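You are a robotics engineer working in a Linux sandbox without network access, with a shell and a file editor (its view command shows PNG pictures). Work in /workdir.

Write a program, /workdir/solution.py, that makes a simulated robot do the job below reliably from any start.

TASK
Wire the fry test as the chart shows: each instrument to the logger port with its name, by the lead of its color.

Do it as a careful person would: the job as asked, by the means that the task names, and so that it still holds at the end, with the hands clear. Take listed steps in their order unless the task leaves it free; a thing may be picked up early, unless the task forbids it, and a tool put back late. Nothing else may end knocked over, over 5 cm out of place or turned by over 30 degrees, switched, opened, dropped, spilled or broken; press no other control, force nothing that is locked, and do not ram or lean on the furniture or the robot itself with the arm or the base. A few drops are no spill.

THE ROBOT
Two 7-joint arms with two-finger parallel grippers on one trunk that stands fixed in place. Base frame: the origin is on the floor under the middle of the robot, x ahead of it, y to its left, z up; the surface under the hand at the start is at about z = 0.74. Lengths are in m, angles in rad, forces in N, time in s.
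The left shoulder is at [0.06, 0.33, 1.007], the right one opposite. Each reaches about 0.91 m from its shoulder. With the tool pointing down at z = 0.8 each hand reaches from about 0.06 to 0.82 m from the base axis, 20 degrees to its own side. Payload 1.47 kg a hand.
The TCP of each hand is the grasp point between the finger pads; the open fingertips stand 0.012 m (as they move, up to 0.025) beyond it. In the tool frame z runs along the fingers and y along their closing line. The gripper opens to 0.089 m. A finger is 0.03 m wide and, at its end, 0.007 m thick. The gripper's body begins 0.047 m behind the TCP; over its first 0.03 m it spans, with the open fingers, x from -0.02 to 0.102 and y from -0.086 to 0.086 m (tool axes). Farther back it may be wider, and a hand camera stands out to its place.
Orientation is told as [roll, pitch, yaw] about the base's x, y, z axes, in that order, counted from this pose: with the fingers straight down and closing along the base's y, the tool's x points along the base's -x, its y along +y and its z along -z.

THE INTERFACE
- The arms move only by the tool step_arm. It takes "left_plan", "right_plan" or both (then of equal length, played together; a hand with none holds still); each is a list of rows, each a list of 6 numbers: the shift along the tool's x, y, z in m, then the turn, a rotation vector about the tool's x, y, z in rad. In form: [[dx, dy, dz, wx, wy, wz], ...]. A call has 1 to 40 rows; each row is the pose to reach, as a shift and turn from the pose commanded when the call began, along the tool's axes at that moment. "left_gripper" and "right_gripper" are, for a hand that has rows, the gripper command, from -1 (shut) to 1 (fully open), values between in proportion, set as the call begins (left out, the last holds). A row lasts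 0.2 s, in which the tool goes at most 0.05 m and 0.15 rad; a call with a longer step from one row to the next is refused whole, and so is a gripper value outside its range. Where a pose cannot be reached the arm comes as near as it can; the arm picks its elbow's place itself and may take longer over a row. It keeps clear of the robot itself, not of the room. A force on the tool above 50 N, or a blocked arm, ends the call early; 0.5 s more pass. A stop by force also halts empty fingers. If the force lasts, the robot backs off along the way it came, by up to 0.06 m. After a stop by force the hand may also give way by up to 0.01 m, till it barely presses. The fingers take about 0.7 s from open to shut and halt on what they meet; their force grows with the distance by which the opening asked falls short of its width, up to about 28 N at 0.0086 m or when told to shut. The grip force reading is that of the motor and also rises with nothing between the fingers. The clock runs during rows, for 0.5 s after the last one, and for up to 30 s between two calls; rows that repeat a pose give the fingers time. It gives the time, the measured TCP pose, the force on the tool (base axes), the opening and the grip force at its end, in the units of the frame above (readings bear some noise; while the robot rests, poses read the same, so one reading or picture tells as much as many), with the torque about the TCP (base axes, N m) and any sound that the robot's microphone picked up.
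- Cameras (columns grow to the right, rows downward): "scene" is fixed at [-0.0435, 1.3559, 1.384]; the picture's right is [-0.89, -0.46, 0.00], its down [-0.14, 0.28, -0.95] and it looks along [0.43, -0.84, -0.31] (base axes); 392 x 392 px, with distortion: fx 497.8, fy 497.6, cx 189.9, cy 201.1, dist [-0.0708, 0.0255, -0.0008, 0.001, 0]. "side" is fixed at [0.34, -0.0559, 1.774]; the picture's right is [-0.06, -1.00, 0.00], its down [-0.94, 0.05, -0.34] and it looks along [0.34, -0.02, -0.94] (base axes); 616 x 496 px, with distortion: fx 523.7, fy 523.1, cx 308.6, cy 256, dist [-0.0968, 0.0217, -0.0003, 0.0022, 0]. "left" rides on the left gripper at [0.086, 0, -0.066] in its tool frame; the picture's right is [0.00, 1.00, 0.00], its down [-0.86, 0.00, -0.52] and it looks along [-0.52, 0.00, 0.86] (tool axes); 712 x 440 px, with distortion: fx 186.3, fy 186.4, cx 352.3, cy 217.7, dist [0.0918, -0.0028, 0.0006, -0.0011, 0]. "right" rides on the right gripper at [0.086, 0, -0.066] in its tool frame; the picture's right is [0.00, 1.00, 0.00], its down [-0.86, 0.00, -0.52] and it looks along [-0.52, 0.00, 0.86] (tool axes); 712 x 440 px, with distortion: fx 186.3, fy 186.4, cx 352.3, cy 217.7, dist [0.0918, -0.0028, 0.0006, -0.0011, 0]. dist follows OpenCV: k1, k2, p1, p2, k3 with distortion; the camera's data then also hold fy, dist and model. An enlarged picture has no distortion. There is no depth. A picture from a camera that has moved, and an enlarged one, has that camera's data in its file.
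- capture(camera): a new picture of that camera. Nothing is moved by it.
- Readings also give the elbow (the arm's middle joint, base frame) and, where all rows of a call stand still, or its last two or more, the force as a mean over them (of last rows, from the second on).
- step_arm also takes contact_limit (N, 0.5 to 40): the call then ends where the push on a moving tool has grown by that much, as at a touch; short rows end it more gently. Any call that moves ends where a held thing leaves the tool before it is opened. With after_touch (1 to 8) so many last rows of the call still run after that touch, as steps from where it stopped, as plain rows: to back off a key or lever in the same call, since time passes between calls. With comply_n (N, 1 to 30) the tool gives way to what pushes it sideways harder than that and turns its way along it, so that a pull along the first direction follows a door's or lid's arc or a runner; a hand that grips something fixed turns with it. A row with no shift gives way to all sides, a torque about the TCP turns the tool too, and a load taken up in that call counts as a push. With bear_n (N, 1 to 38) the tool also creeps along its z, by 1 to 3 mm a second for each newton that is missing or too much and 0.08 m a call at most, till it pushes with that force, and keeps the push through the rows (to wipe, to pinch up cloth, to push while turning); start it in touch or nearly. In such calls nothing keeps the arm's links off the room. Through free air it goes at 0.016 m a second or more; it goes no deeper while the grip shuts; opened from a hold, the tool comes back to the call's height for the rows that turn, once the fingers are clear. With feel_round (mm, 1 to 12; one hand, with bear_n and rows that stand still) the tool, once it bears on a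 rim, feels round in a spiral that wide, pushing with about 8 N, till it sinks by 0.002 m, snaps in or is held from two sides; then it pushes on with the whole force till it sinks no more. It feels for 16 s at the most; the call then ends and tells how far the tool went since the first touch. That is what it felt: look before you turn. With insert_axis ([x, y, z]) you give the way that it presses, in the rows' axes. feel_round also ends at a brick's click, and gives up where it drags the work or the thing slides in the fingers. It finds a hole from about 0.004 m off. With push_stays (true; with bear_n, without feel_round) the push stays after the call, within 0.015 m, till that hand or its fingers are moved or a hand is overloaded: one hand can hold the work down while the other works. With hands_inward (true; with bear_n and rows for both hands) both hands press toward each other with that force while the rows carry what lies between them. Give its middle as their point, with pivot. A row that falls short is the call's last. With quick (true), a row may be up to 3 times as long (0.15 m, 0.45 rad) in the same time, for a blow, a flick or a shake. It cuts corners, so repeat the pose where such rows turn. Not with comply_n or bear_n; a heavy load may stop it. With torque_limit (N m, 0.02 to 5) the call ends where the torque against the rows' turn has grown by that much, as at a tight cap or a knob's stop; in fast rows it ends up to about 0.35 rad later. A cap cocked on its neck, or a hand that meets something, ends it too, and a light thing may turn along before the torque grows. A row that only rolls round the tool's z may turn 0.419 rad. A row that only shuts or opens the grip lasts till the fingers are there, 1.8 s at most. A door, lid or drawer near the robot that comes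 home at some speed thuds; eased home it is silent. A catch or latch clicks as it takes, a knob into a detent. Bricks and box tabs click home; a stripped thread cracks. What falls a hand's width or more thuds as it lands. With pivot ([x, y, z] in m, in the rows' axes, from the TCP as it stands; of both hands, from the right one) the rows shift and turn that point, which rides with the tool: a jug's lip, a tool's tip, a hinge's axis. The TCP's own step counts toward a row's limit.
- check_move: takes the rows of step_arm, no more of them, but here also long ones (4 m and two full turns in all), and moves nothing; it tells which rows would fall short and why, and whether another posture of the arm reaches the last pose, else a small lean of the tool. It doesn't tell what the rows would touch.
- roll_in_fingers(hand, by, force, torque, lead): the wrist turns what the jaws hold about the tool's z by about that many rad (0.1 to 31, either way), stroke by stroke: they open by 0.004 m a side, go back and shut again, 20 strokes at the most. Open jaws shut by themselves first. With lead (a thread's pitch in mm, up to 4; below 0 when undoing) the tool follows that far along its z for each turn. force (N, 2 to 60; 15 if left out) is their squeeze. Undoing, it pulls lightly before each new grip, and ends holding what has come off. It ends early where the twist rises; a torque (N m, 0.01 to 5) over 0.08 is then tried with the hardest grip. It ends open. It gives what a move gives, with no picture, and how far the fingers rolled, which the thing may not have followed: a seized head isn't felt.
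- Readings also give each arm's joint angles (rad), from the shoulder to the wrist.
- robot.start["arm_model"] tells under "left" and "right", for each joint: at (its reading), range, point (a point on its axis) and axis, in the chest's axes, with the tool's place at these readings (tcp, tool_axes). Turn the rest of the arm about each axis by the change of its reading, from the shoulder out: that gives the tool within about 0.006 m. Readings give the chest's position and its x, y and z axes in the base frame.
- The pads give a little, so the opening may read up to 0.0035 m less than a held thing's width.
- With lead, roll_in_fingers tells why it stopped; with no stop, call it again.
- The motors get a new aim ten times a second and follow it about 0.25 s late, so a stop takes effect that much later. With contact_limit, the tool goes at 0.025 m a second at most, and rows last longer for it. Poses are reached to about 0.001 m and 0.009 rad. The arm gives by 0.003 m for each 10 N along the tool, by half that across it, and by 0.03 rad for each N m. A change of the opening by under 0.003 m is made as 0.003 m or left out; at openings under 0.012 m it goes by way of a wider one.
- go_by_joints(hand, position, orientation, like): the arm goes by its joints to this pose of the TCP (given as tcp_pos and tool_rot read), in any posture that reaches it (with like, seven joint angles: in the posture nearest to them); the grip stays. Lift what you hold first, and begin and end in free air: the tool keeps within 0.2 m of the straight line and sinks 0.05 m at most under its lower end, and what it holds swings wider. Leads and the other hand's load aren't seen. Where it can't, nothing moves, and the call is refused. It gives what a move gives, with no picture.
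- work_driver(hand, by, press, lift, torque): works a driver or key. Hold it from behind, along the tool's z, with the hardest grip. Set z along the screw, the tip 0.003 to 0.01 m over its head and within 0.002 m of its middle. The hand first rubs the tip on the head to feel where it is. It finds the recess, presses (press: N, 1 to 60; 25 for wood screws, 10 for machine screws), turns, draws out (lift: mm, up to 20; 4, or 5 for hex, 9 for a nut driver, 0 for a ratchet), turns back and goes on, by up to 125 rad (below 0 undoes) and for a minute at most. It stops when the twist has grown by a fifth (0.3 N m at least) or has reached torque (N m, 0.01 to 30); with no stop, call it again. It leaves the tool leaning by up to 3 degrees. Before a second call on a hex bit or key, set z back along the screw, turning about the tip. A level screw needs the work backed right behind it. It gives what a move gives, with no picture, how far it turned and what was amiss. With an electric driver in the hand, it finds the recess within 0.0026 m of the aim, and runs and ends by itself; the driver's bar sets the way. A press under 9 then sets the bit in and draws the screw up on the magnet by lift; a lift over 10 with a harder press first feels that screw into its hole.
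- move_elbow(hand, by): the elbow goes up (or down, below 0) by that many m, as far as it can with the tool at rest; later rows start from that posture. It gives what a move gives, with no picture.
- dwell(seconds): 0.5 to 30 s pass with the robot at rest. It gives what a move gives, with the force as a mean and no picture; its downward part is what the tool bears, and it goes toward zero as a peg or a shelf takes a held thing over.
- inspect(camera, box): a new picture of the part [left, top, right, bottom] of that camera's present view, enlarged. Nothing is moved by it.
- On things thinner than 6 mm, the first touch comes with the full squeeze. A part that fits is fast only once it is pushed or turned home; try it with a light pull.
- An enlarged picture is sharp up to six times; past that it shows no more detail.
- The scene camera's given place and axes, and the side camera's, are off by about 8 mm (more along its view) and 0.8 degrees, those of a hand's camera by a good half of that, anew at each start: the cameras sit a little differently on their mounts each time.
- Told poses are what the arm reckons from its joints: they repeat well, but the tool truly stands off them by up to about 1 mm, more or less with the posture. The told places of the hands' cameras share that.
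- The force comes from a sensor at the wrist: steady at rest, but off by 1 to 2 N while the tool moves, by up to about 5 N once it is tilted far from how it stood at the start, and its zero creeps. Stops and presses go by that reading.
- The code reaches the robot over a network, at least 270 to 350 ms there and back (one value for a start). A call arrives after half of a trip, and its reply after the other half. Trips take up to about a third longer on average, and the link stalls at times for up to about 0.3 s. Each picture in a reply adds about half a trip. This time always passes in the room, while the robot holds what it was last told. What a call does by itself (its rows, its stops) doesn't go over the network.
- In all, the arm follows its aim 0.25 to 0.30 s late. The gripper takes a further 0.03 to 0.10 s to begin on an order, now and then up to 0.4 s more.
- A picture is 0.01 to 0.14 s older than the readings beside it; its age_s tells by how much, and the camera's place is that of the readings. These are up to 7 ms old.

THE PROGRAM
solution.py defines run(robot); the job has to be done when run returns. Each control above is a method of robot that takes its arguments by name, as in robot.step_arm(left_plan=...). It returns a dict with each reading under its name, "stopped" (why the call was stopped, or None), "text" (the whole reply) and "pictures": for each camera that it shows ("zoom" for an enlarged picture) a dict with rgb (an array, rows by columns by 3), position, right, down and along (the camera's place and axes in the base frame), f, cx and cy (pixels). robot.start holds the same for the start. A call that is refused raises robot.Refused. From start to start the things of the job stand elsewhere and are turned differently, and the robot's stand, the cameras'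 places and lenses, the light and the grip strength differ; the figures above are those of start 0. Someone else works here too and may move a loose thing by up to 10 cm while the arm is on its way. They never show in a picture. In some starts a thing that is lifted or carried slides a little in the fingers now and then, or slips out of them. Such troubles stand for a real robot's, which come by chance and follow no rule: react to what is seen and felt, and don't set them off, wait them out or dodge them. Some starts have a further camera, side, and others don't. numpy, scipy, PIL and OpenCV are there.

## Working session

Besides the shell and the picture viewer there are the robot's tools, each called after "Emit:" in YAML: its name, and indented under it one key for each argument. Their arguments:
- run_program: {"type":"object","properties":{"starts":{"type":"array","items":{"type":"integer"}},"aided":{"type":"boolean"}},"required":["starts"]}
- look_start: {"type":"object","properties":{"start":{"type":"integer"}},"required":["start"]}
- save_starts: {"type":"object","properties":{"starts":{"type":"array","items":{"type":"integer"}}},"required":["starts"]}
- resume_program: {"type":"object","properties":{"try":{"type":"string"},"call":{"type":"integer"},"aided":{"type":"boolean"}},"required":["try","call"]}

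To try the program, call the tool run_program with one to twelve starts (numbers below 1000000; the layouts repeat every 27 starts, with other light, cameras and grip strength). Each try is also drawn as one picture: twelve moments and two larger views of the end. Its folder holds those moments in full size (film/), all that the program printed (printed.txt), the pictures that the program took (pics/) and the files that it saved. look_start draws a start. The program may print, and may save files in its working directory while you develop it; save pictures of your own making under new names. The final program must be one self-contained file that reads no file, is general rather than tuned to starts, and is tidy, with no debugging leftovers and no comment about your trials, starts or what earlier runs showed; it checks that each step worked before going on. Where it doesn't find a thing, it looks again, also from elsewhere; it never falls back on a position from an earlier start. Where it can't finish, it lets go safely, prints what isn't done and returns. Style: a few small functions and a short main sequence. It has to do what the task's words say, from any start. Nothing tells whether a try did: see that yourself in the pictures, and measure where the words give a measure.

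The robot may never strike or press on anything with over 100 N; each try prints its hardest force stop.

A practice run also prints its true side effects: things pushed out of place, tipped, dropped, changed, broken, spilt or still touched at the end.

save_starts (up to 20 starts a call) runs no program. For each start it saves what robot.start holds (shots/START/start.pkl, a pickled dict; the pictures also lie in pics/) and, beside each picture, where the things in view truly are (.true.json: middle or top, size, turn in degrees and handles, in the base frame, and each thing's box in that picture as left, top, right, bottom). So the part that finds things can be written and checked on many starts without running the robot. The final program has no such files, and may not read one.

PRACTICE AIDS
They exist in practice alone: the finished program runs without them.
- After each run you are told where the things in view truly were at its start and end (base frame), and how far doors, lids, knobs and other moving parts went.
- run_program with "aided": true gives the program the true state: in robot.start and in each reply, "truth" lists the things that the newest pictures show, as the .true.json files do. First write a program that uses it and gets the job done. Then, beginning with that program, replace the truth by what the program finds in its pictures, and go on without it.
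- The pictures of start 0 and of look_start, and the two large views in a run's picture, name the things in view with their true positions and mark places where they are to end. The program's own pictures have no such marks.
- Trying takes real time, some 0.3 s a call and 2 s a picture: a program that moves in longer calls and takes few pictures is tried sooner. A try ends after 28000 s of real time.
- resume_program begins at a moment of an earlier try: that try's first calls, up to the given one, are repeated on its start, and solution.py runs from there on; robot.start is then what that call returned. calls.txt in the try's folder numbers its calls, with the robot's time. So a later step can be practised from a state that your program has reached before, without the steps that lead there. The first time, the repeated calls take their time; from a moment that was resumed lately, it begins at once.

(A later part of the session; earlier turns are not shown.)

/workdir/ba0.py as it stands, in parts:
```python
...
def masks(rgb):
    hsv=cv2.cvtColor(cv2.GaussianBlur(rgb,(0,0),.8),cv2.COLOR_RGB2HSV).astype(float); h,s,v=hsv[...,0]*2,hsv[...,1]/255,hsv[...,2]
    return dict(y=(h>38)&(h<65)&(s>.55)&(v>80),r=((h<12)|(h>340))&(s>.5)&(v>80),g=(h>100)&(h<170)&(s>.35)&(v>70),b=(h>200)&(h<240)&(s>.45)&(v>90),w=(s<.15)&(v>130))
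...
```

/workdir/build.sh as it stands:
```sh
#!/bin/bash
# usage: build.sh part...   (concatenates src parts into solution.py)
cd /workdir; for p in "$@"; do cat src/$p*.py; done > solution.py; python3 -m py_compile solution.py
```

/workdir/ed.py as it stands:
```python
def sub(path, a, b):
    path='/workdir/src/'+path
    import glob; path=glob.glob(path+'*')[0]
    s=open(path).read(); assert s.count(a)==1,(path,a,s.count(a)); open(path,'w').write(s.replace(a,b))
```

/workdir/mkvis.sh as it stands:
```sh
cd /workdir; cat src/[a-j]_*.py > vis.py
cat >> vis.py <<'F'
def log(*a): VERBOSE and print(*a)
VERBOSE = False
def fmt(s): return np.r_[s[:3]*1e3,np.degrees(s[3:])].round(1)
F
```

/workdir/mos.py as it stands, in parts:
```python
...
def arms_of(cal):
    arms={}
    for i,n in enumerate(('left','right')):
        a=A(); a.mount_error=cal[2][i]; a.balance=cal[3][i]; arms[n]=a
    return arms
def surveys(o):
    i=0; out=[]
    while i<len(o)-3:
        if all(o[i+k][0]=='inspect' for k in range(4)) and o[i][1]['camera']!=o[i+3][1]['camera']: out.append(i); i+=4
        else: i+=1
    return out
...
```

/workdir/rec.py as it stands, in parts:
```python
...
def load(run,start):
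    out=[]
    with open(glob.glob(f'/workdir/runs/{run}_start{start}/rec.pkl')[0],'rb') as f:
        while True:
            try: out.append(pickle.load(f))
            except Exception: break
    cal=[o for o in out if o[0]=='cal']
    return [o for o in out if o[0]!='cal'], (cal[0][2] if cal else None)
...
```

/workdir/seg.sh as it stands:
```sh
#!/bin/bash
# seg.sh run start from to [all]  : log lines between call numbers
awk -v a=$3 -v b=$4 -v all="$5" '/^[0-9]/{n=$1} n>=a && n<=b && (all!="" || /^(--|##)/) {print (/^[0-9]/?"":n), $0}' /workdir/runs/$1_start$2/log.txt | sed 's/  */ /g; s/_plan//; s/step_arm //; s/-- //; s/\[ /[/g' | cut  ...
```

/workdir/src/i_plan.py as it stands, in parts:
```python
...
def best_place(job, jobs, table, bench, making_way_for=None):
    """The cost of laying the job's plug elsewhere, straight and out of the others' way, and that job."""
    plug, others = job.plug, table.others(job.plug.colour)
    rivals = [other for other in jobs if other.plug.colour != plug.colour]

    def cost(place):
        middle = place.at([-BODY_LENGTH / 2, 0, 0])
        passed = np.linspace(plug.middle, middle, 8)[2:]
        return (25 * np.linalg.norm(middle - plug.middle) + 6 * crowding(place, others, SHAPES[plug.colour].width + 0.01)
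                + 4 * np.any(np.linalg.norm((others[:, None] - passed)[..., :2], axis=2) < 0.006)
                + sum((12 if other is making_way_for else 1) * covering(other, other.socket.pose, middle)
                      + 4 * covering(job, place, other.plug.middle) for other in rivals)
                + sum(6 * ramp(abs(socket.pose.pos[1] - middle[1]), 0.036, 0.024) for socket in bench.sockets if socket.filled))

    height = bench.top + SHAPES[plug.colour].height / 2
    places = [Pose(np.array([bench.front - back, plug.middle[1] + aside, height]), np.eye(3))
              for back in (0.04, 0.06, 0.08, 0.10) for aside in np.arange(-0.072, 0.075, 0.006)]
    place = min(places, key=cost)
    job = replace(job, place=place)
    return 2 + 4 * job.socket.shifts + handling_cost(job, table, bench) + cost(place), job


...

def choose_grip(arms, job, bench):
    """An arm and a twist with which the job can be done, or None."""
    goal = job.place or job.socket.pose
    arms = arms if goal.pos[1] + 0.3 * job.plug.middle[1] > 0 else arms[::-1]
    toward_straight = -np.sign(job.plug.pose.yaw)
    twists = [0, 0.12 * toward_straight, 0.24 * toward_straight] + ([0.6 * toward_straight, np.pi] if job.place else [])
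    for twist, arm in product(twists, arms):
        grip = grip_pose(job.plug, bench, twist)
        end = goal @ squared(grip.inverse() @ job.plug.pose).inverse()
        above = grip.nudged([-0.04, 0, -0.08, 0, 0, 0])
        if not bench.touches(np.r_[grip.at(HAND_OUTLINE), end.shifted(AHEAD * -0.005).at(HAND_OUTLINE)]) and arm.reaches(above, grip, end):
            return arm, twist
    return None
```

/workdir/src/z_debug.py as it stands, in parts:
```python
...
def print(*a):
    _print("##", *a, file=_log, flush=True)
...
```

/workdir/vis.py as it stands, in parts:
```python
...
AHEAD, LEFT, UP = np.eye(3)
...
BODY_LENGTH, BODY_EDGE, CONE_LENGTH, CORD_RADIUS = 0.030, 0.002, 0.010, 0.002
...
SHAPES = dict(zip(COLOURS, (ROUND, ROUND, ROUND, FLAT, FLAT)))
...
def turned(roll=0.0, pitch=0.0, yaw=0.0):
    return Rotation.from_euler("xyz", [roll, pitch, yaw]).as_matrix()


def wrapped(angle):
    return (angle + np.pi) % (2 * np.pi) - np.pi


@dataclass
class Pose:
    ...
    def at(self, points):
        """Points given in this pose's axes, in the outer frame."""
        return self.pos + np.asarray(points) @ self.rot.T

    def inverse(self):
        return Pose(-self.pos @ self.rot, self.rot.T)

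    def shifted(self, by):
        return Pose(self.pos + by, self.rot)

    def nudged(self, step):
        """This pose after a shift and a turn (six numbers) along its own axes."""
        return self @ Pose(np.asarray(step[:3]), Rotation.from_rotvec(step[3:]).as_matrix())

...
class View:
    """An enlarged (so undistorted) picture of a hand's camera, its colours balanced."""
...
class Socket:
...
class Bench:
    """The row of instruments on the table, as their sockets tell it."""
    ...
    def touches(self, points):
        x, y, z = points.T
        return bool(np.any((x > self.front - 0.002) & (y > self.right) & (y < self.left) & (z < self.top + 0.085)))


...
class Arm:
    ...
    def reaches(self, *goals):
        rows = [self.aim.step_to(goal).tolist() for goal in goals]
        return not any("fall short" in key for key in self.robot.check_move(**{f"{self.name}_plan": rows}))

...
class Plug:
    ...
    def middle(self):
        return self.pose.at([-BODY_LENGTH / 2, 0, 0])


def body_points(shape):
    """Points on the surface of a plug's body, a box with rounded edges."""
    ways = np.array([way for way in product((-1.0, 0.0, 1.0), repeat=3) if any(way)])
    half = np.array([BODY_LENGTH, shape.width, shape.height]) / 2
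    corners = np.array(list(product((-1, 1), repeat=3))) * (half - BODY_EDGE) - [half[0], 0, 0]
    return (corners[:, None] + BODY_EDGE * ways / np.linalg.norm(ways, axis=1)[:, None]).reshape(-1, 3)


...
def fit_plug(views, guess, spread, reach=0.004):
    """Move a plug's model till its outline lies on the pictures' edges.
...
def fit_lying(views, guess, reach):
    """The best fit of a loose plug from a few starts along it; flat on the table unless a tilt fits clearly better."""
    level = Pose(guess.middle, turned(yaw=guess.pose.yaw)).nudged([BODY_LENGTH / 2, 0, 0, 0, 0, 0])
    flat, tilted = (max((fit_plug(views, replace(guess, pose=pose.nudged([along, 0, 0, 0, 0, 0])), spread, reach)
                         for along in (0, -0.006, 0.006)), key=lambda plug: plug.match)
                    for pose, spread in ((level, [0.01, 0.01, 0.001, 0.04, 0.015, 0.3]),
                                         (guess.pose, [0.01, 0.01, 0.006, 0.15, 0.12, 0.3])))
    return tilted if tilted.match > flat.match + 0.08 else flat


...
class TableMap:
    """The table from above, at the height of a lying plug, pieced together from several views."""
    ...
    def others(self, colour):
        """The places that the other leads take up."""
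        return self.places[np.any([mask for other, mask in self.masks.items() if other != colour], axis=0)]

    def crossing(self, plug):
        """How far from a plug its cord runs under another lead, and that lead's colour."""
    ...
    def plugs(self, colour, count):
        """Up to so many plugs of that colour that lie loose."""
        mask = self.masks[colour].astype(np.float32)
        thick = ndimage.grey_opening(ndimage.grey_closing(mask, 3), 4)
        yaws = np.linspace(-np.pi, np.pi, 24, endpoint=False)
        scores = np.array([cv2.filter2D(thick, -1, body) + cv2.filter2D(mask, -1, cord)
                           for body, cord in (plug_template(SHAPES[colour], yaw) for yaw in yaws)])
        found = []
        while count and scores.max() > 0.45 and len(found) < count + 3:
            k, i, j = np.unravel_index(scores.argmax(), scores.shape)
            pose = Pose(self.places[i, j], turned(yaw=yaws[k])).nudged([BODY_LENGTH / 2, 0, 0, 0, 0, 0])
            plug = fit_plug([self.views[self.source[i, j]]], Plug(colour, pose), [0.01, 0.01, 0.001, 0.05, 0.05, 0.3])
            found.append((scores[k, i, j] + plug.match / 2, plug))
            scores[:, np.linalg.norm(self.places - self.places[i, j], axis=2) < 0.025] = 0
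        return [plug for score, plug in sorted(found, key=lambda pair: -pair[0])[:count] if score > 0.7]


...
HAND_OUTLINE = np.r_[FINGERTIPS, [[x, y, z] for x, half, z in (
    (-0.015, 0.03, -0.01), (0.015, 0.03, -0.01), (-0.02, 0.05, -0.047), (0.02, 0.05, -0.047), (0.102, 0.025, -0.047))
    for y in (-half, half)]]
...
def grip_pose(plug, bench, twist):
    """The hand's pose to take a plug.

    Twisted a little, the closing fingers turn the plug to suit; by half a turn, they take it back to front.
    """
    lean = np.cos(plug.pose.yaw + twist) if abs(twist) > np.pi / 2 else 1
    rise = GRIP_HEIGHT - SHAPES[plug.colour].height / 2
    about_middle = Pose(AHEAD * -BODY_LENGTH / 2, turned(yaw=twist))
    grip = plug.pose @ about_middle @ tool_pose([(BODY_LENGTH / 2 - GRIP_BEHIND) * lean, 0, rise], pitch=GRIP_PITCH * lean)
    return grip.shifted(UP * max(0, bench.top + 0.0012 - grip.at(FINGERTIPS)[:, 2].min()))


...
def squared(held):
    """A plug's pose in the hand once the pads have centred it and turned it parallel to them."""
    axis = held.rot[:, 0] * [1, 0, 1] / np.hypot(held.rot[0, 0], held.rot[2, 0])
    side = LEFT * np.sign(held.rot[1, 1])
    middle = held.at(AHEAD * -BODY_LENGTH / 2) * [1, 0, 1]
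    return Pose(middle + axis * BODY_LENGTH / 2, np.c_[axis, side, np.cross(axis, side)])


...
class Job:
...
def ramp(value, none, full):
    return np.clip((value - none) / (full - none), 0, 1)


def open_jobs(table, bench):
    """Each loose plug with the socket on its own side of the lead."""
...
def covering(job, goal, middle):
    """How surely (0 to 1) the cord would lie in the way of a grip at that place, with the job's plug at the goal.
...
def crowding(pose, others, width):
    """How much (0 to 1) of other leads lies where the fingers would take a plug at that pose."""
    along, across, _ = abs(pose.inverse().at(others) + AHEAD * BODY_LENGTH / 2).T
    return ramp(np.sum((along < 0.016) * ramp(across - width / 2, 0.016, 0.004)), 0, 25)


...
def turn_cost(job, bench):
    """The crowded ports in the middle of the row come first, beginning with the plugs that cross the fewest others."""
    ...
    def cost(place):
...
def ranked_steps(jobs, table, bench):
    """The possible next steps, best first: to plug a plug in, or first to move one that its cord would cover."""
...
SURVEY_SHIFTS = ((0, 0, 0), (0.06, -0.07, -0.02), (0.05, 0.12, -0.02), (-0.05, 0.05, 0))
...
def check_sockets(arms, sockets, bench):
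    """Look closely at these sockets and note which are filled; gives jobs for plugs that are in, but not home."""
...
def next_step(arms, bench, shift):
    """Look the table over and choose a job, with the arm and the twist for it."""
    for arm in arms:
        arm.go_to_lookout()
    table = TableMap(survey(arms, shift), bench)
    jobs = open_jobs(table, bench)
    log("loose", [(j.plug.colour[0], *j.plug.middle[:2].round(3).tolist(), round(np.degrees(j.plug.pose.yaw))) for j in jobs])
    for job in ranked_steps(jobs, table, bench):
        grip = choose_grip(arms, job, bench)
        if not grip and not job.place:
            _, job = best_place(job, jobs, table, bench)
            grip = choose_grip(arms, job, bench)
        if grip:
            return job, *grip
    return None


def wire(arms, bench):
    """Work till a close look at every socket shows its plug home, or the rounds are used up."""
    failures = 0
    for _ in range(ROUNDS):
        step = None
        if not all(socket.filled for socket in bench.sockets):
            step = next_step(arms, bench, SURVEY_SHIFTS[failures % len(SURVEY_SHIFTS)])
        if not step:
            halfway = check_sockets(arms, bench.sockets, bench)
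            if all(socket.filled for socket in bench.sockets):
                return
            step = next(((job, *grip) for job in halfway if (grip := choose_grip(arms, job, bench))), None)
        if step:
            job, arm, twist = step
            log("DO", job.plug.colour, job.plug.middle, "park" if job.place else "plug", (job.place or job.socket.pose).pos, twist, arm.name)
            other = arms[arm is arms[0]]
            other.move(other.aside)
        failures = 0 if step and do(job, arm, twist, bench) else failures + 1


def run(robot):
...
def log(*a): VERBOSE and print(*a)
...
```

View /workdir/v/a.png

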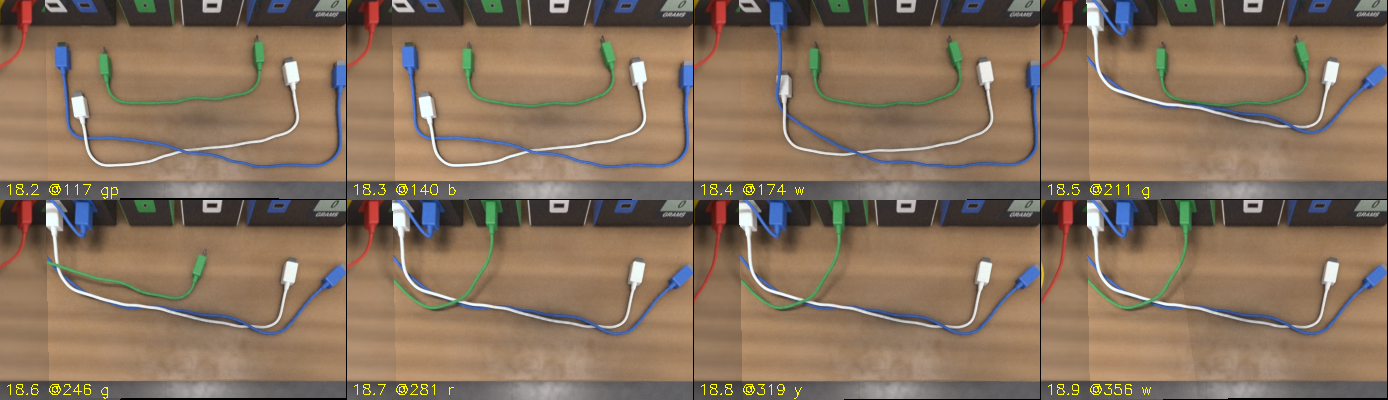

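```bash
cd /workdir && nproc && cp -r src old/src2 && cat ed.py && python3 - <<'E'
from ed import sub
sub('e_','''        """How far from a plug its cord runs under another lead, and that lead's colour."""''','''        """Where a plug's cord runs under another lead, and that lead's colour (None if it doesn't)."""''')
sub('e_','''        over = [colour for colour, mask in self.masks.items() if colour != plug.colour and np.any(mask & there)]
        return (np.linalg.norm(end - plug.middle), over[0]) if over else (np.inf, None)
''','''        over = (colour for colour, mask in self.masks.items() if colour != plug.colour and np.any(mask & there))
        return end, next(over, None)
''')
sub('i_','''def handling_cost(job, table, bench):
    """What speaks against moving this plug now: other leads at it or on its cord, and earlier failures."""
    distance, over = table.crossing(job.plug)
    loose = not any(socket.filled for socket in bench.sockets if socket.colour == over)
    travel = min(np.linalg.norm((job.place or job.socket.pose).pos - job.plug.pose.pos), 0.08)
    return (4 * crowding(job.plug.pose, table.others(job.plug.colour), SHAPES[job.plug.colour].width)
            + (80 if loose else 20) * travel * ramp(distance, 0.22, 0.08) + 3 * job.socket.setbacks)
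''','''def dragging(job, jobs, table):
    """The cost of moving a plug whose cord runs under another lead, most of all next to that one's loose plug."""
    spot, over = table.crossing(job.plug)
    if not over:
        return 0
    travel = np.linalg.norm(job.goal.pos - job.plug.pose.pos)
    to_plug = min((np.linalg.norm(other.plug.middle - spot) for other in jobs if other.plug.colour == over), default=1)
    return ramp(np.linalg.norm(spot - job.plug.middle), 0.22, 0.08) * (
        min(travel, 0.08) * (20 + 60 * ramp(to_plug, 0.3, 0.15)) + 10 * ramp(travel, 0.03, 0.06) * ramp(to_plug, 0.09, 0.05))


def handling_cost(job, jobs, table):
    """What speaks against moving this plug now: other leads at it or on its cord, and earlier failures."""
    crowded = crowding(job.plug.pose, table.others(job.plug.colour), SHAPES[job.plug.colour].width)
    return 4 * crowded + dragging(job, jobs, table) + 3 * job.socket.setbacks
''')
sub('i_','''    place: Pose = None      # where the plug is to be laid, if it is not yet to be plugged in
''','''    place: Pose = None      # where the plug is to be laid, if it is not yet to be plugged in

    @property
    def goal(self):
        return self.place or self.socket.pose
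''')
sub('i_','handling_cost(job, table, bench) + cost(place)','handling_cost(job, jobs, table) + cost(place)')
sub('i_','''        cost = handling_cost(job, table, bench) + turn_cost(job, bench)
        covered = {other: covering(job, job.socket.pose, other.plug.middle)
''','''        cost = handling_cost(job, jobs, table) + turn_cost(job, bench)
        covered = {other: max(0, covering(job, job.goal, other.plug.middle) - covering(job, job.plug.pose, other.plug.middle))
''')
E
sh mkvis.sh
cat > t_replay.py <<'E'
# t_replay.py run... : planner's first choice on every recorded state, against what was done
import vis,sys,pickle,os,re,glob
from vis import *
from rec import load
from mos import arms_of,surveys
from multiprocessing import Pool
def states(run,s):
    f=f'/tmp/st_{run}_{s}.pkl'
    if os.path.exists(f): return pickle.load(open(f,'rb'))
    o,cal=load(run,s); arms=arms_of(cal); does=[];n=0
    for l in open(f'runs/{run}_start{s}/log.txt'):
        if l[0].isdigit(): n=int(l.split()[0])
        if l.startswith('-- DO'):
            v=[float(x) for x in re.findall(r'-?\d+\.\d*',l)]; does.append([n,l.split()[2],'park' in l,v[1],v[4],True])
        if l.startswith('##') and 'lead:' in l: does[-1][-1]=False
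    bench=Bench([Socket(c,Pose(p,np.eye(3))) for c,p in zip(cal[0],cal[1])]); out=[]
    for k,i in enumerate(surveys(o)[2:]):
        views=[View(o[i+j][2]['pictures']['zoom'],arms[o[i+j][1]['camera']]) for j in range(4)]
        table=TableMap(views,bench); jobs=open_jobs(table,bench); table.views=None
        d=[d for d in does if i<d[0]<i+30][:1]
        out.append(pickle.dumps((k,table,jobs,bench,d)))
        for _,c,park,y,gy,ok in d:
            j=min((j for j in jobs if j.plug.colour==c),key=lambda j:abs(j.plug.middle[1]-y))
            if park: j.socket.shifts+=1
            elif ok: j.socket.filled=True
            if not ok: j.socket.setbacks+=1
    pickle.dump(out,open(f,'wb')); return out
def work(a):
    res=[]
    for st in states(*a):
        k,table,jobs,bench,d=pickle.loads(st)
        if not jobs or not d: continue
        j=ranked_steps(jobs,table,bench)[0]; _,c,park,y,gy,ok=d[0]
        if j.plug.colour!=c or bool(j.place)!=park or abs(j.plug.middle[1]-y)>.01 or abs(j.goal.pos[1]-gy)>.013:
            res.append(f"{k}:{c[0]}{'p'*park}({y:.2f}>{gy:.2f})=>{j.plug.colour[0]}{'p'*bool(j.place)}({j.plug.middle[1]:.2f}>{j.goal.pos[1]:.2f})")
    return f'{a[0]} {a[1]}: '+' '.join(res)
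if __name__=='__main__':
    A=[(r,d.split('start')[1]) for r in sys.argv[1:] for d in sorted(glob.glob(f'runs/{r}_start*'))]
    with Pool(os.cpu_count()) as p:
        for l in p.map(work,A): print(l)
E
time OMP_NUM_THREADS=1 python3 t_replay.py 011
```

```text
2
def sub(path, a, b):
    path='/workdir/src/'+path
    import glob; path=glob.glob(path+'*')[0]
    s=open(path).read(); assert s.count(a)==1,(path,a,s.count(a)); open(path,'w').write(s.replace(a,b))
011 0: 9:r(0.25>0.14)=>y(0.21>0.22)
011 1: 4:g(-0.05>0.07)=>r(0.22>0.11) 5:yp(0.43>0.43)=>r(0.22>0.11)
011 12: 4:g(-0.10>0.02)=>rp(0.09>0.14) 5:g(-0.22>-0.15)=>rp(0.09>0.14) 6:w(-0.36>-0.24)=>rp(0.09>0.14) 7:b(-0.40>-0.33)=>rp(0.09>0.14) 8:r(0.09>0.06)=>rp(0.09>0.14)
011 18: 2:gp(-0.08>-0.10)=>r(0.24>0.19) 3:b(-0.01>-0.06)=>r(0.24>0.19) 9:w(-0.35>-0.23)=>wp(-0.35>-0.36)
011 2: 
011 3: 1:yp(0.33>0.36)=>r(0.09>0.01) 3:wp(-0.10>-0.15)=>bp(-0.05>-0.07) 4:b(-0.05>-0.11)=>r(0.23>0.13) 6:gp(-0.27>-0.25)=>r(0.23>0.13)
011 4: 0:gp(-0.04>-0.06)=>rp(0.16>0.19) 3:wp(-0.31>-0.31)=>b(0.06>-0.02) 5:g(-0.06>0.07)=>rp(0.16>0.19) 6:g(-0.17>-0.10)=>rp(0.16>0.19) 7:w(-0.31>-0.19)=>rp(0.16>0.19) 8:b(-0.37>-0.28)=>rp(0.16>0.19) 10:rp(0.39>0.46)=>y(0.11>0.15) 12:rp(0.45>0.50)=>y(0.11>0.15) 14:r(0.26>0.11)=>y(0.43>0.32)
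011 5: 4:g(-0.15>-0.03)=>r(0.11>0.01) 5:yp(0.32>0.36)=>r(0.11>0.01)
011 6: 0:yp(0.11>0.18)=>y(0.11>0.15) 6:rp(0.32>0.29)=>g(-0.17>-0.10)
011 7: 0:rp(0.21>0.24)=>gp(0.00>-0.00) 2:r(0.24>0.16)=>gp(0.00>-0.00) 4:bp(-0.29>-0.33)=>w(0.05>0.08) 7:g(-0.00>0.12)=>r(0.39>0.28)
real	3m20.758s
user	5m53.854s
sys	0m1.582s
```

```bash
cd /workdir && python3 mos.py 011 L 1:4-5 3:1 5:4-5 6:0 6:6 7:0 7:7 12:8 4:14-15 && cp v/a.png v/b.png && python3 mos.py 011 R 3:3-4 3:6 4:3 7:4 18:9 18:10 6:6 && python3 -c "
import cv2,numpy as np
a,b=cv2.imread('v/a.png'),cv2.imread('v/b.png'); cv2.imwrite('v/a.png',np.vstack([b,a[:,:b.shape[1]]]))"
```

```text
(no output)
```

View /workdir/v/a.png

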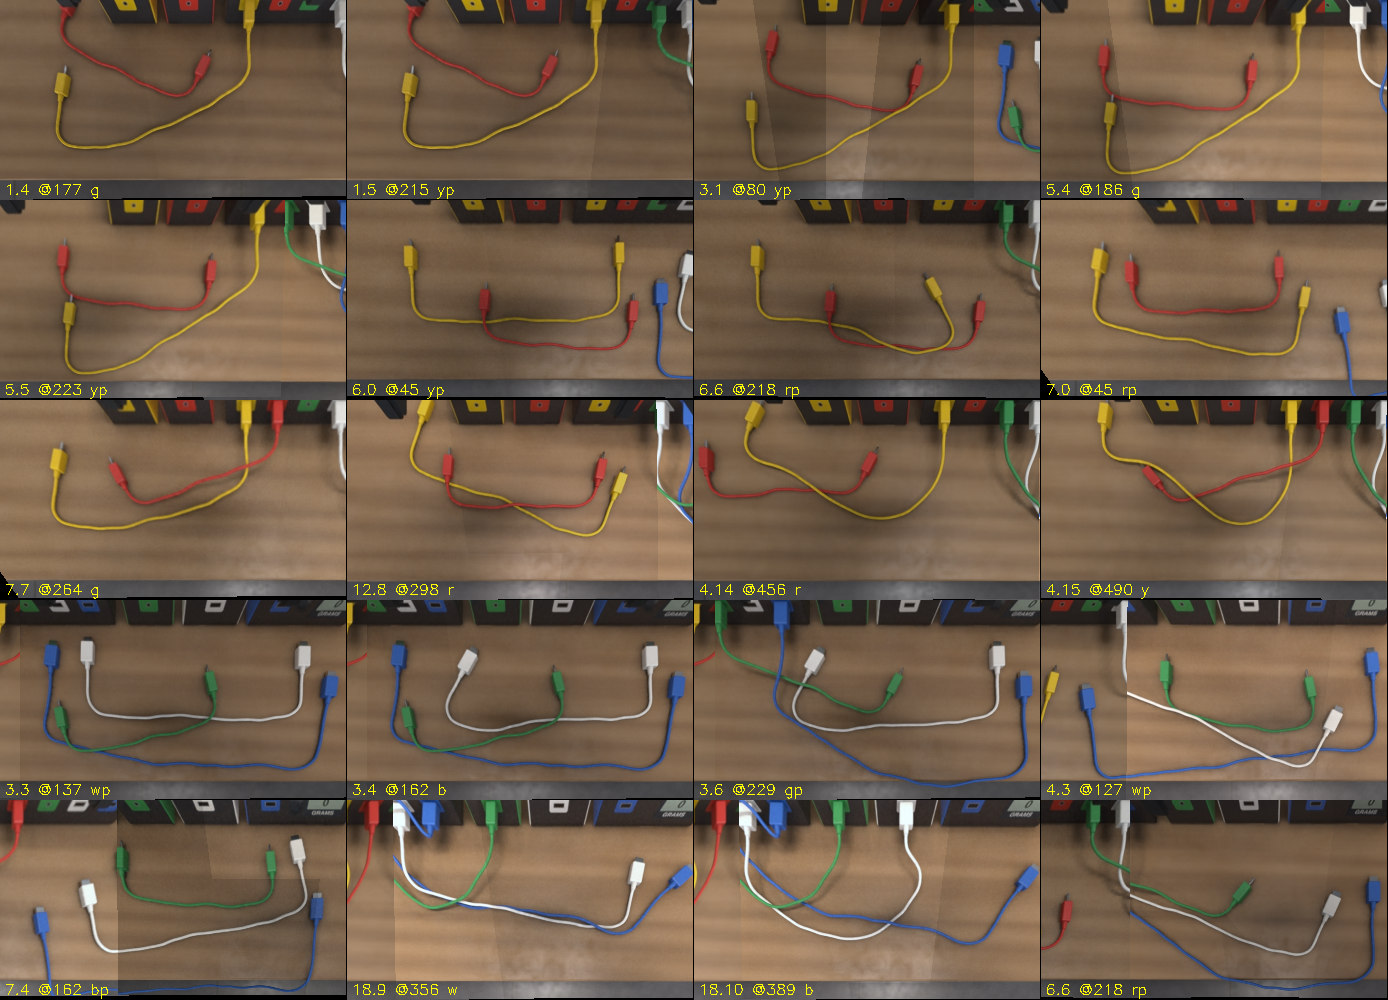

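```bash
cd /workdir && python3 - <<'E'
from ed import sub
sub('a_','''def wrapped(angle):
    return (angle + np.pi) % (2 * np.pi) - np.pi


''','')
sub('e_','''def body_points(shape):''','''def lying_at(middle, yaw):
    """The pose of a level plug with that middle."""
    return Pose(middle, turned(yaw=yaw)).nudged([BODY_LENGTH / 2, 0, 0, 0, 0, 0])


def body_points(shape):''')
sub('e_','''    level = Pose(guess.middle, turned(yaw=guess.pose.yaw)).nudged([BODY_LENGTH / 2, 0, 0, 0, 0, 0])
''','''    level = lying_at(guess.middle, guess.pose.yaw)
''')
sub('e_','''            pose = Pose(self.places[i, j], turned(yaw=yaws[k])).nudged([BODY_LENGTH / 2, 0, 0, 0, 0, 0])
            plug = fit_plug([self.views[self.source[i, j]]], Plug(colour, pose), [0.01, 0.01, 0.001, 0.05, 0.05, 0.3])
''','''            guess = Plug(colour, lying_at(self.places[i, j], yaws[k]))
            plug = fit_plug([self.views[self.source[i, j]]], guess, [0.01, 0.01, 0.001, 0.05, 0.05, 0.3])
''')
sub('g_','''    lean = np.cos(plug.pose.yaw + twist) if abs(twist) > np.pi / 2 else 1
''','''    lean = 1 if max(abs(twist), abs(plug.pose.yaw)) < np.pi / 2 else np.cos(plug.pose.yaw + twist)
''')
sub('i_','''    def cost(place):
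        middle = place.at([-BODY_LENGTH / 2, 0, 0])
        passed = np.linspace(plug.middle, middle, 8)[2:]
        return (25 * np.linalg.norm(middle - plug.middle) + 6''','''    at_ease = plug.middle - LEFT * 0.08 * np.sin(plug.pose.yaw)     # there the cord lets the plug lie straight

    def cost(middle):
        place, passed = lying_at(middle, 0), np.linspace(plug.middle, middle, 8)[2:]
        return (25 * np.linalg.norm(middle - at_ease) + 6''')
sub('i_','''    rivals = [other for other in jobs if other.plug.colour != plug.colour]

''','''    rivals = [other for other in jobs if other.plug.colour != plug.colour]
''')
sub('i_','''    places = [Pose(np.array([bench.front - back, plug.middle[1] + aside, height]), np.eye(3))
              for back in (0.04, 0.06, 0.08, 0.10) for aside in np.arange(-0.072, 0.075, 0.006)]
    place = min(places, key=cost)
    job = replace(job, place=place)
    return 2 + 4 * job.socket.shifts + handling_cost(job, jobs, table) + cost(place), job
''','''    backs = (0.055, 0.075, 0.095, 0.115) if abs(plug.pose.yaw) < np.pi / 2 else (0.115, 0.135)
    middle = min((np.array([bench.front - back, at_ease[1] + aside, height])
                  for back in backs for aside in np.arange(-0.072, 0.075, 0.006)), key=cost)
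    job = replace(job, place=lying_at(middle, 0))
    return 2 + 4 * job.socket.shifts + handling_cost(job, jobs, table) + cost(middle), job
''')
s=open('src/i_plan.py').read()
s=s[:s.index('def choose_grip')]+'''def ways_to_do(job):
    """The job with each twist of the grip, plainest first. A plug that is only laid down may keep part of its turn."""
    yaw = job.plug.pose.yaw
    if not job.place:
        return [(job, -np.sign(yaw) * twist) for twist in (0, 0.12, 0.24)]
    middle = job.place.at([-BODY_LENGTH / 2, 0, 0])
    return [(replace(job, place=lying_at(middle, kept * yaw)), -np.sign(yaw) * twist)
            for kept in (0, 0.3, 0.6) for twist in (0, 0.12, 0.24, 0.6, np.pi)]


def choose_grip(arms, job, bench):
    """The job as it can be done, with the arm and the twist for it; None if it can't."""
    arms = arms if job.goal.pos[1] + 0.3 * job.plug.middle[1] > 0 else arms[::-1]
    for (job, twist), arm in product(ways_to_do(job), arms):
        grip = grip_pose(job.plug, bench, twist)
        end = job.goal @ squared(grip.inverse() @ job.plug.pose).inverse()
        above = grip.nudged([-0.04, 0, -0.08, 0, 0, 0])
        swept = np.r_[grip.at(HAND_OUTLINE), end.shifted(AHEAD * -0.005).at(HAND_OUTLINE)]
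        if not bench.touches(swept) and arm.reaches(above, grip, end):
            return job, arm, twist
    return None


'''
open('src/i_plan.py','w').write(s)
sub('j_','''        grip = choose_grip(arms, job, bench)
        if not grip and not job.place:
            _, job = best_place(job, jobs, table, bench)
            grip = choose_grip(arms, job, bench)
        if grip:
            return job, *grip
''','''        step = choose_grip(arms, job, bench)
        if not step and not job.place:
            step = choose_grip(arms, best_place(job, jobs, table, bench)[1], bench)
        if step:
            return step
''')
sub('j_','''        step = None
        if not all(socket.filled for socket in bench.sockets):
            step = next_step(arms, bench, SURVEY_SHIFTS[failures % len(SURVEY_SHIFTS)])
        if not step:
            halfway = check_sockets(arms, bench.sockets, bench)
            if all(socket.filled for socket in bench.sockets):
                return
            step = next(((job, *grip) for job in halfway if (grip := choose_grip(arms, job, bench))), None)
''','''        empty = [socket for socket in bench.sockets if not socket.filled]
        step = next_step(arms, bench, SURVEY_SHIFTS[failures % len(SURVEY_SHIFTS)]) if empty else None
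        if not step:
            halfway = check_sockets(arms, empty or bench.sockets, bench)
            if not empty and all(socket.filled for socket in bench.sockets):
                return
            step = next(filter(None, (choose_grip(arms, job, bench) for job in halfway)), None)
''')
sub('j_','(job.place or job.socket.pose).pos, twist','job.goal.pos, twist')
E
cat > mkres.py <<'E'
# mkres.py RUN START emptySocketIdx... : dev hook for resumed runs (embeds the calibration)
import sys,numpy as np
from rec import load
o,cal=load(sys.argv[1],sys.argv[2]); L=lambda a:np.array(a).tolist()
open('src/y_resume.py','w').write(f'''

def find_bench(arms):
    for a,e,b in zip(arms,{L(cal[2])},{L(cal[3])}):
        a.mount_error,a.balance=np.array(e),np.float32(b)
    bench=Bench([Socket(c,Pose(np.array(p),np.eye(3))) for c,p in zip({cal[0]},{L(cal[1])})])
    for i,s in enumerate(bench.sockets): s.filled = i not in {[int(a) for a in sys.argv[3:]]}
    return bench
''')
E
python3 mkres.py 011 0 9 && ./build.sh a_ b_ c_ d_ e_ f_ g_ h_ i_ j_ y_ z_ && sed -n 378,388p runs/011_start0/calls.txt | cut -c1-120; awk '$1>=378 && $1<=386' runs/011_start0/log.txt | grep '^[0-9]' | cut -c1-80
```

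```text
378 684.1 s step_arm
379 685.7 s step_arm
380 687.3 s step_arm
381 688.6 s step_arm
382 690.1 s go_by_joints
383 693.6 s go_by_joints
384 695.4 s step_arm
385 696.7 s step_arm
386 697.0 s inspect
387 697.4 s inspect
388 697.9 s inspect
378 684.1 step_arm left_plan=4 [0.6921, 0.1353, 0.8012] [0.004, -0.276, -0.014] 
379 685.7 step_arm left_plan=3 left_gripper=-0.51 [0.6921, 0.1353, 0.8012] [0.01
380 687.3 step_arm left_plan=3 [0.6793, 0.135, 0.8442] [0.012, -0.27, -0.017] [0
381 688.6 step_arm left_plan=2 [0.6805, 0.1354, 0.9004] [0.012, -0.27, -0.017] [
382 690.1 go_by_joints hand=left position=[0.56, 0.22, 0.97] orientation=[0, 0, 
383 693.6 go_by_joints hand=right position=[0.56, -0.22, 0.97] orientation=[0, 0
384 695.4 step_arm left_plan=2 left_gripper=1.0 [0.5594, 0.2207, 0.9685] [-0.005
385 696.7 step_arm right_plan=2 right_gripper=1.0 [0.5602, -0.2207, 0.9692] [0.0
386 None inspect camera=left {'2.41 times; it has an f, cx and cy of its own': '
```

Emit:
resume_program:
  try: "011_start0"
  call: 385

```text
start 0: the program ran to its end; ended at 697 s after 0 calls; force stops 0; side effects: none; picture: runs/012_start0/film.png
truly, at the start (base frame, m): yellow lead middle [0.542, 0.11, 0.744]; yellow plug middle [0.665, 0.235, 0.747], turned -106.0 degrees; yellow plug middle [0.577, -0.062, 0.747], turned -106.0 degrees; red lead middle [0.596, 0.222, 0.743]; red plug middle [0.682, 0.309, 0.746], turned -109.0 degrees; red plug middle [0.612, 0.101, 0.746], turned -109.0 degrees; green lead middle [0.588, -0.235, 0.743]; green plug middle [0.651, -0.125, 0.746], turned -95.0 degrees; green plug middle [0.631, -0.354, 0.746], turned -95.0 degrees; white lead middle [0.566, -0.24, 0.743]; white plug middle [0.65, -0.081, 0.745],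 turned -92.0 degrees; white plug middle [0.641, -0.403, 0.745], turned -92.0 degrees; blue lead middle [0.506, -0.214, 0.741]; blue plug middle [0.652, -0.031, 0.745], turned -102.0 degrees; blue plug middle [0.568, -0.441, 0.745], turned -102.0 degrees
truly, at the end (base frame, m): yellow lead middle [0.621, 0.137, 0.764]; yellow plug middle [0.661, 0.107, 0.757], turned 140.0 degrees; yellow plug middle [0.703, 0.054, 0.776], turned -90.0 degrees; red lead middle [0.622, 0.072, 0.759]; red plug middle [0.703, 0.135, 0.776], turned -91.0 degrees; red plug middle [0.703, 0.012, 0.776], turned -89.0 degrees; green lead middle [0.623, -0.111, 0.768]; green plug middle [0.703, -0.03, 0.776], turned -91.0 degrees; green plug middle [0.703, -0.195, 0.776], turned -90.0 degrees; white lead middle [0.591, -0.177, 0.758]; white plug middle [0.7, -0.072, 0.776], turned -90.0 degrees; white plug middle [0.7, -0.285, 0.777], turned -90.0 degrees; blue lead middle [0.556, -0.239, 0.753]; blue plug middle [0.7, -0.114, 0.776], turned -90.0 degrees; blue plug middle [0.7, -0.375, 0.776], turned -90.0 degrees
Traceback (most recent call last):
  File "solution.py", line 1007, in run
    _run(REC)
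    ~~~~^^^^^
  File "solution.py", line 953, in run
    arms = [Arm(robot, "left", 1), Arm(robot, "right", -1)]
            ~~~^^^^^^^^^^^^^^^^^^
  File "solution.py", line 256, in __init__
    self.lens, self.clicks = robot.start["pictures"][name], 0
                             ~~~~~~~~~~~~~~~~~~~~~~~^^^^^^
KeyError: 'left'
```

```bash
cd /workdir && python3 - <<'E'
from ed import sub
sub('z_','''        pickle.dump(("start", {}, dict(robot.start)), _rec)
''','''        if "left" not in robot.start.get("pictures", {}):
            s.start = dict(robot.start, pictures={c: robot.capture(camera=c)["pictures"][c] for c in ("left", "right")})
        pickle.dump(("start", {}, dict(s.start)), _rec)
''')
E
./build.sh a_ b_ c_ d_ e_ f_ g_ h_ i_ j_ y_ z_
```

```text
(no output)
```

Emit:
resume_program:
  try: "011_start0"
  call: 385

```text
start 0: the program ran to its end; ended at 1000 s after 243 calls; force stops 0; side effects: none; picture: runs/013_start0/film.png
truly, at the start (base frame, m): yellow lead middle [0.542, 0.11, 0.744]; yellow plug middle [0.665, 0.235, 0.747], turned -106.0 degrees; yellow plug middle [0.577, -0.062, 0.747], turned -106.0 degrees; red lead middle [0.596, 0.222, 0.743]; red plug middle [0.682, 0.309, 0.746], turned -109.0 degrees; red plug middle [0.612, 0.101, 0.746], turned -109.0 degrees; green lead middle [0.588, -0.235, 0.743]; green plug middle [0.651, -0.125, 0.746], turned -95.0 degrees; green plug middle [0.631, -0.354, 0.746], turned -95.0 degrees; white lead middle [0.566, -0.24, 0.743]; white plug middle [0.65, -0.081, 0.745], turned -92.0 degrees; white plug middle [0.641, -0.403, 0.745], turned -92.0 degrees; blue lead middle [0.506, -0.214, 0.741]; blue plug middle [0.652, -0.031, 0.745], turned -102.0 degrees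; blue plug middle [0.568, -0.441, 0.745], turned -102.0 degrees
truly, at the end (base frame, m): yellow lead middle [0.589, 0.134, 0.757]; yellow plug middle [0.703, 0.22, 0.776], turned -90.0 degrees; yellow plug middle [0.703, 0.054, 0.776], turned -90.0 degrees; red lead middle [0.632, 0.093, 0.761]; red plug middle [0.702, 0.135, 0.776], turned -91.0 degrees; red plug middle [0.703, 0.012, 0.776], turned -90.0 degrees; green lead middle [0.623, -0.111, 0.768]; green plug middle [0.703, -0.03, 0.776], turned -91.0 degrees; green plug middle [0.703, -0.195, 0.776], turned -90.0 degrees; white lead middle [0.591, -0.177, 0.758]; white plug middle [0.7, -0.072, 0.776], turned -90.0 degrees; white plug middle [0.7, -0.285, 0.777], turned -90.0 degrees; blue lead middle [0.556, -0.239, 0.753]; blue plug middle [0.7, -0.114, 0.776], turned -90.0 degrees; blue plug middle [0.7, -0.375, 0.776], turned -90.0 degrees
```

```bash
cd /workdir && W=200 ./seg.sh 013 0 0 215 | grep -v -e push -e seat; python3 mos.py 013 L 0:0-7 2>&1 | tail -1
```

```text
8 loose [('y', 0.67, 0.103, -130)]
8 steps [(14.8, 'y', 0.27, '')]
15 DO yellow [0.6702 0.1031 0.7465] park [0.6121 0.1972 0.7471] 3.141592653589793 left
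18 look [-9.6 2.4 0.1 -0.8 -0.9 15.9] 0.3
18 ## yellow lead: the plug isn't as it was seen
29 loose [('y', 0.666, 0.107, -130)]
29 steps [(17.4, 'y', 0.27, '')]
44 DO yellow [0.6659 0.1073 0.7466] park [0.612 0.2067 0.7471] 3.141592653589793 left
47 look [1.7 -0.3 11.8 -15. 5.2 17.2] 0.85
49 look [-0.3 1.3 -2.3 -5.7 5.4 4.5] 0.67
51 down [-3.3 6.1 -35.7 4.2 3.1 2.5] [0.1 0.1 -0.3]
51 ## yellow lead: something is in the fingers' way
62 loose [('y', 0.67, 0.099, -164)]
62 steps [(24.3, 'y', 0.27, '')]
79 DO yellow [0.6696 0.0987 0.7465] park [0.6102 0.1695 0.7471] 3.141592653589793 left
82 look [-0.4 1.9 -0.1 0.3 0.6 41.7] 0.51
84 look [-6. -0.3 0.8 3. -0.1 0.5] 0.5
84 ## yellow lead: the plug isn't as it was seen
95 loose [('y', 0.672, 0.102, -154)]
95 steps [(25.4, 'y', 0.27, '')]
108 DO yellow [0.6716 0.1023 0.7465] park [0.6108 0.1809 0.7471] 3.141592653589793 left
111 look [3.5 -2.1 9.6 -0.6 8.3 34.6] 0.91
113 look [-0.3 0.2 1.5 -2.3 -8. 0.2] 0.66
115 down [-0.5 0.1 -0.5 0. -0.2 -0.1] [0.1 0. 0.1]
119 ## yellow lead: the plug didn't come along
130 loose [('y', 0.606, 0.17, -88)]
130 steps [(26.0, 'y', 0.27, '')]
155 DO yellow [0.6058 0.1703 0.7462] park [0.6138 0.2436 0.7471] 3.141592653589793 left
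158 look [0.2 -0.6 0.1 1.4 -1.4 -0.6] 0.85
160 look [0.1 0. 0.8 -0.1 0. 0. ] 0.81
162 down [-0.4 -0.1 -0.4 -0.1 0.1 -0.3] [0.3 -0.1 0.4]
177 loose [('y', 0.601, 0.251, -30)]
177 steps [(24.7, 'y', 0.27, '')]
178 DO yellow [0.6011 0.251 0.7464] plug [0.7149 0.2205 0.7768] 0.0 left
181 look [0.7 0.1 -0.2 0.2 -0.8 -0.4] 1.0
183 look [-0.2 -0. 0.4 -0.2 -0.2 0. ] 1.0
188 down [0.5 -0.4 -0.2 0.1 0.1 -0.2] [0.5 0. -0.6]
192 slid [3. 0.5 -0.7 0.5 -2.2 -0. ] 1.0
192 in hand [0.1 0.6 0.4 -0. -0. -0.1] 1.0
192 hole [0. 0.1981 -0.16 ]
```

```bash
cd /workdir && W=330 ./seg.sh 013 0 50 53 all; W=330 ./seg.sh 013 0 115 122 all;  W=330 ./seg.sh 013 0 162 170 all; python3 rec.py 013 0:18,47,49,82,84,111,113,158,160
```

```text
 50 751.3 left=4 [0.6679, 0.0832, 0.824] [0.257, -0.284, 1.135] [-0.3, -0.1, -0.1] 0.0216 {'left hand out of reach, approached as far as the arm can': 'row 1 (row 1: the arm is stretched; short by 0.003 m and 0.052 rad)'}
 51 752.9 contact_limit=5 left=11 [0.6662, 0.0859, 0.8146] [0.269, -0.302, 1.141] [0.1, 0.1, -0.3] 0.0216 {'left hand out of reach, approached as far as the arm can': 'row 3 (row 3: the arm is stretched; short by 0.004 m and 0.017 rad)'}
51 down [-3.3 6.1 -35.7 4.2 3.1 2.5] [0.1 0.1 -0.3]
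51 ## yellow lead: something is in the fingers' way
 52 754.4 left=3 left_gripper=-0.51 [0.6662, 0.0861, 0.8144] [0.269, -0.302, 1.141] [0.0, 0.4, -0.4] 0.0216 
 53 755.5 left=4 [0.6655, 0.0858, 0.8177] [0.269, -0.302, 1.141] [-0.5, 0.2, -0.3] 0.0216 {'left hand out of reach, approached as far as the arm can': 'row 1 (row 1: the arm is stretched; short by 0.008 m and 0.0 rad)'}
 115 819.8 contact_limit=5 left=10 [0.6595, 0.1054, 0.7819] [0.005, -0.15, 1.068] [0.1, 0.0, 0.1] 0.0224 
115 down [-0.5 0.1 -0.5 0. -0.2 -0.1] [0.1 0. 0.1]
 116 821.5 left=3 left_gripper=-1.0 [0.6592, 0.1054, 0.7818] [0.005, -0.15, 1.068] [-1.1, 0.0, 0.1] 0.0132 
 117 826.3 contact_limit=10 left=12 [0.6216, 0.1528, 0.7916] [-0.002, -0.136, 1.883] [2.2, -2.7, -0.3] 0.0132 {'stopped': "stopped in row 10 (left hand): the force on the tool changed by as much as was asked; the commanded pose now lies on the row's line, as far along as the tool got", 'stopped in row 10 (left hand)': "the force
 118 827.4 contact_limit=20 left=1 [0.6216, 0.1529, 0.7916] [-0.002, -0.136, 1.883] [2.4, -2.5, -0.2] 0.0132 
 119 829.1 contact_limit=4 left=5 [0.6229, 0.1525, 0.7818] [-0.007, -0.129, 1.883] [1.9, -2.8, 0.5] 0.0132 {'stopped': "stopped in row 5 (left hand): the force on the tool changed by as much as was asked; the commanded pose now lies on the row's line, as far along as the tool got", 'stopped in row 5 (left hand)': "the force on t
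119 ## yellow lead: the plug didn't come along
 120 830.8 left=3 left_gripper=-0.51 [0.6215, 0.1536, 0.7818] [0.002, -0.134, 1.882] [1.8, -2.8, 0.1] 0.022 
 121 832.4 left=4 [0.6229, 0.1492, 0.8252] [0.0, -0.136, 1.885] [-0.1, -0.3, -0.5] 0.022 
 122 834.5 left=2 [0.6237, 0.1471, 0.8999] [-0.005, -0.131, 1.885] [0.0, -0.2, -0.2] 0.022 
 162 869.7 contact_limit=5 left=10 [0.6054, 0.1706, 0.7709] [-0.002, 0.007, 1.595] [0.3, -0.1, 0.4] 0.0216 
162 down [-0.4 -0.1 -0.4 -0.1 0.1 -0.3] [0.3 -0.1 0.4]
 163 871.4 left=3 left_gripper=-1.0 [0.6054, 0.1707, 0.771] [-0.002, 0.007, 1.595] [0.0, -0.1, 0.2] 0.0132 
 164 876.3 contact_limit=10 left=11 [0.5993, 0.2499, 0.7887] [-0.002, 0.009, 2.675] [0.5, -0.5, -0.4] 0.0132 
 165 877.3 contact_limit=20 left=1 [0.6004, 0.2504, 0.7888] [-0.002, 0.009, 2.674] [0.5, -0.3, -0.8] 0.0132 
 166 879.4 contact_limit=4 left=5 [0.6005, 0.25, 0.7712] [-0.002, 0.009, 2.674] [0.0, -0.1, -0.1] 0.0132 {'stopped': "stopped in row 5 (left hand): the force on the tool changed by as much as was asked; the commanded pose now lies on the row's line, as far along as the tool got", 'stopped in row 5 (left hand)': "the force on the
 167 881.0 left=3 left_gripper=-0.51 [0.6005, 0.25, 0.7712] [-0.002, 0.009, 2.674] [0.0, -0.1, -0.3] 0.022 
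 168 882.6 left=3 [0.5993, 0.25, 0.8163] [-0.002, 0.009, 2.674] [0.2, -0.3, -0.1] 0.022 
 169 884.0 left=3 [0.6001, 0.2497, 0.9005] [-0.002, 0.009, 2.674] [0.4, 0.3, -0.7] 0.022 
 170 887.8 go_by_joints hand=left position=[0.56, 0.22, 0.97] orientation=[0, 0, 0] [0.56, 0.2197, 0.9693] [0.0, 0.0, 0.0] [0.1, -0.1, -0.2] 0.022 
```

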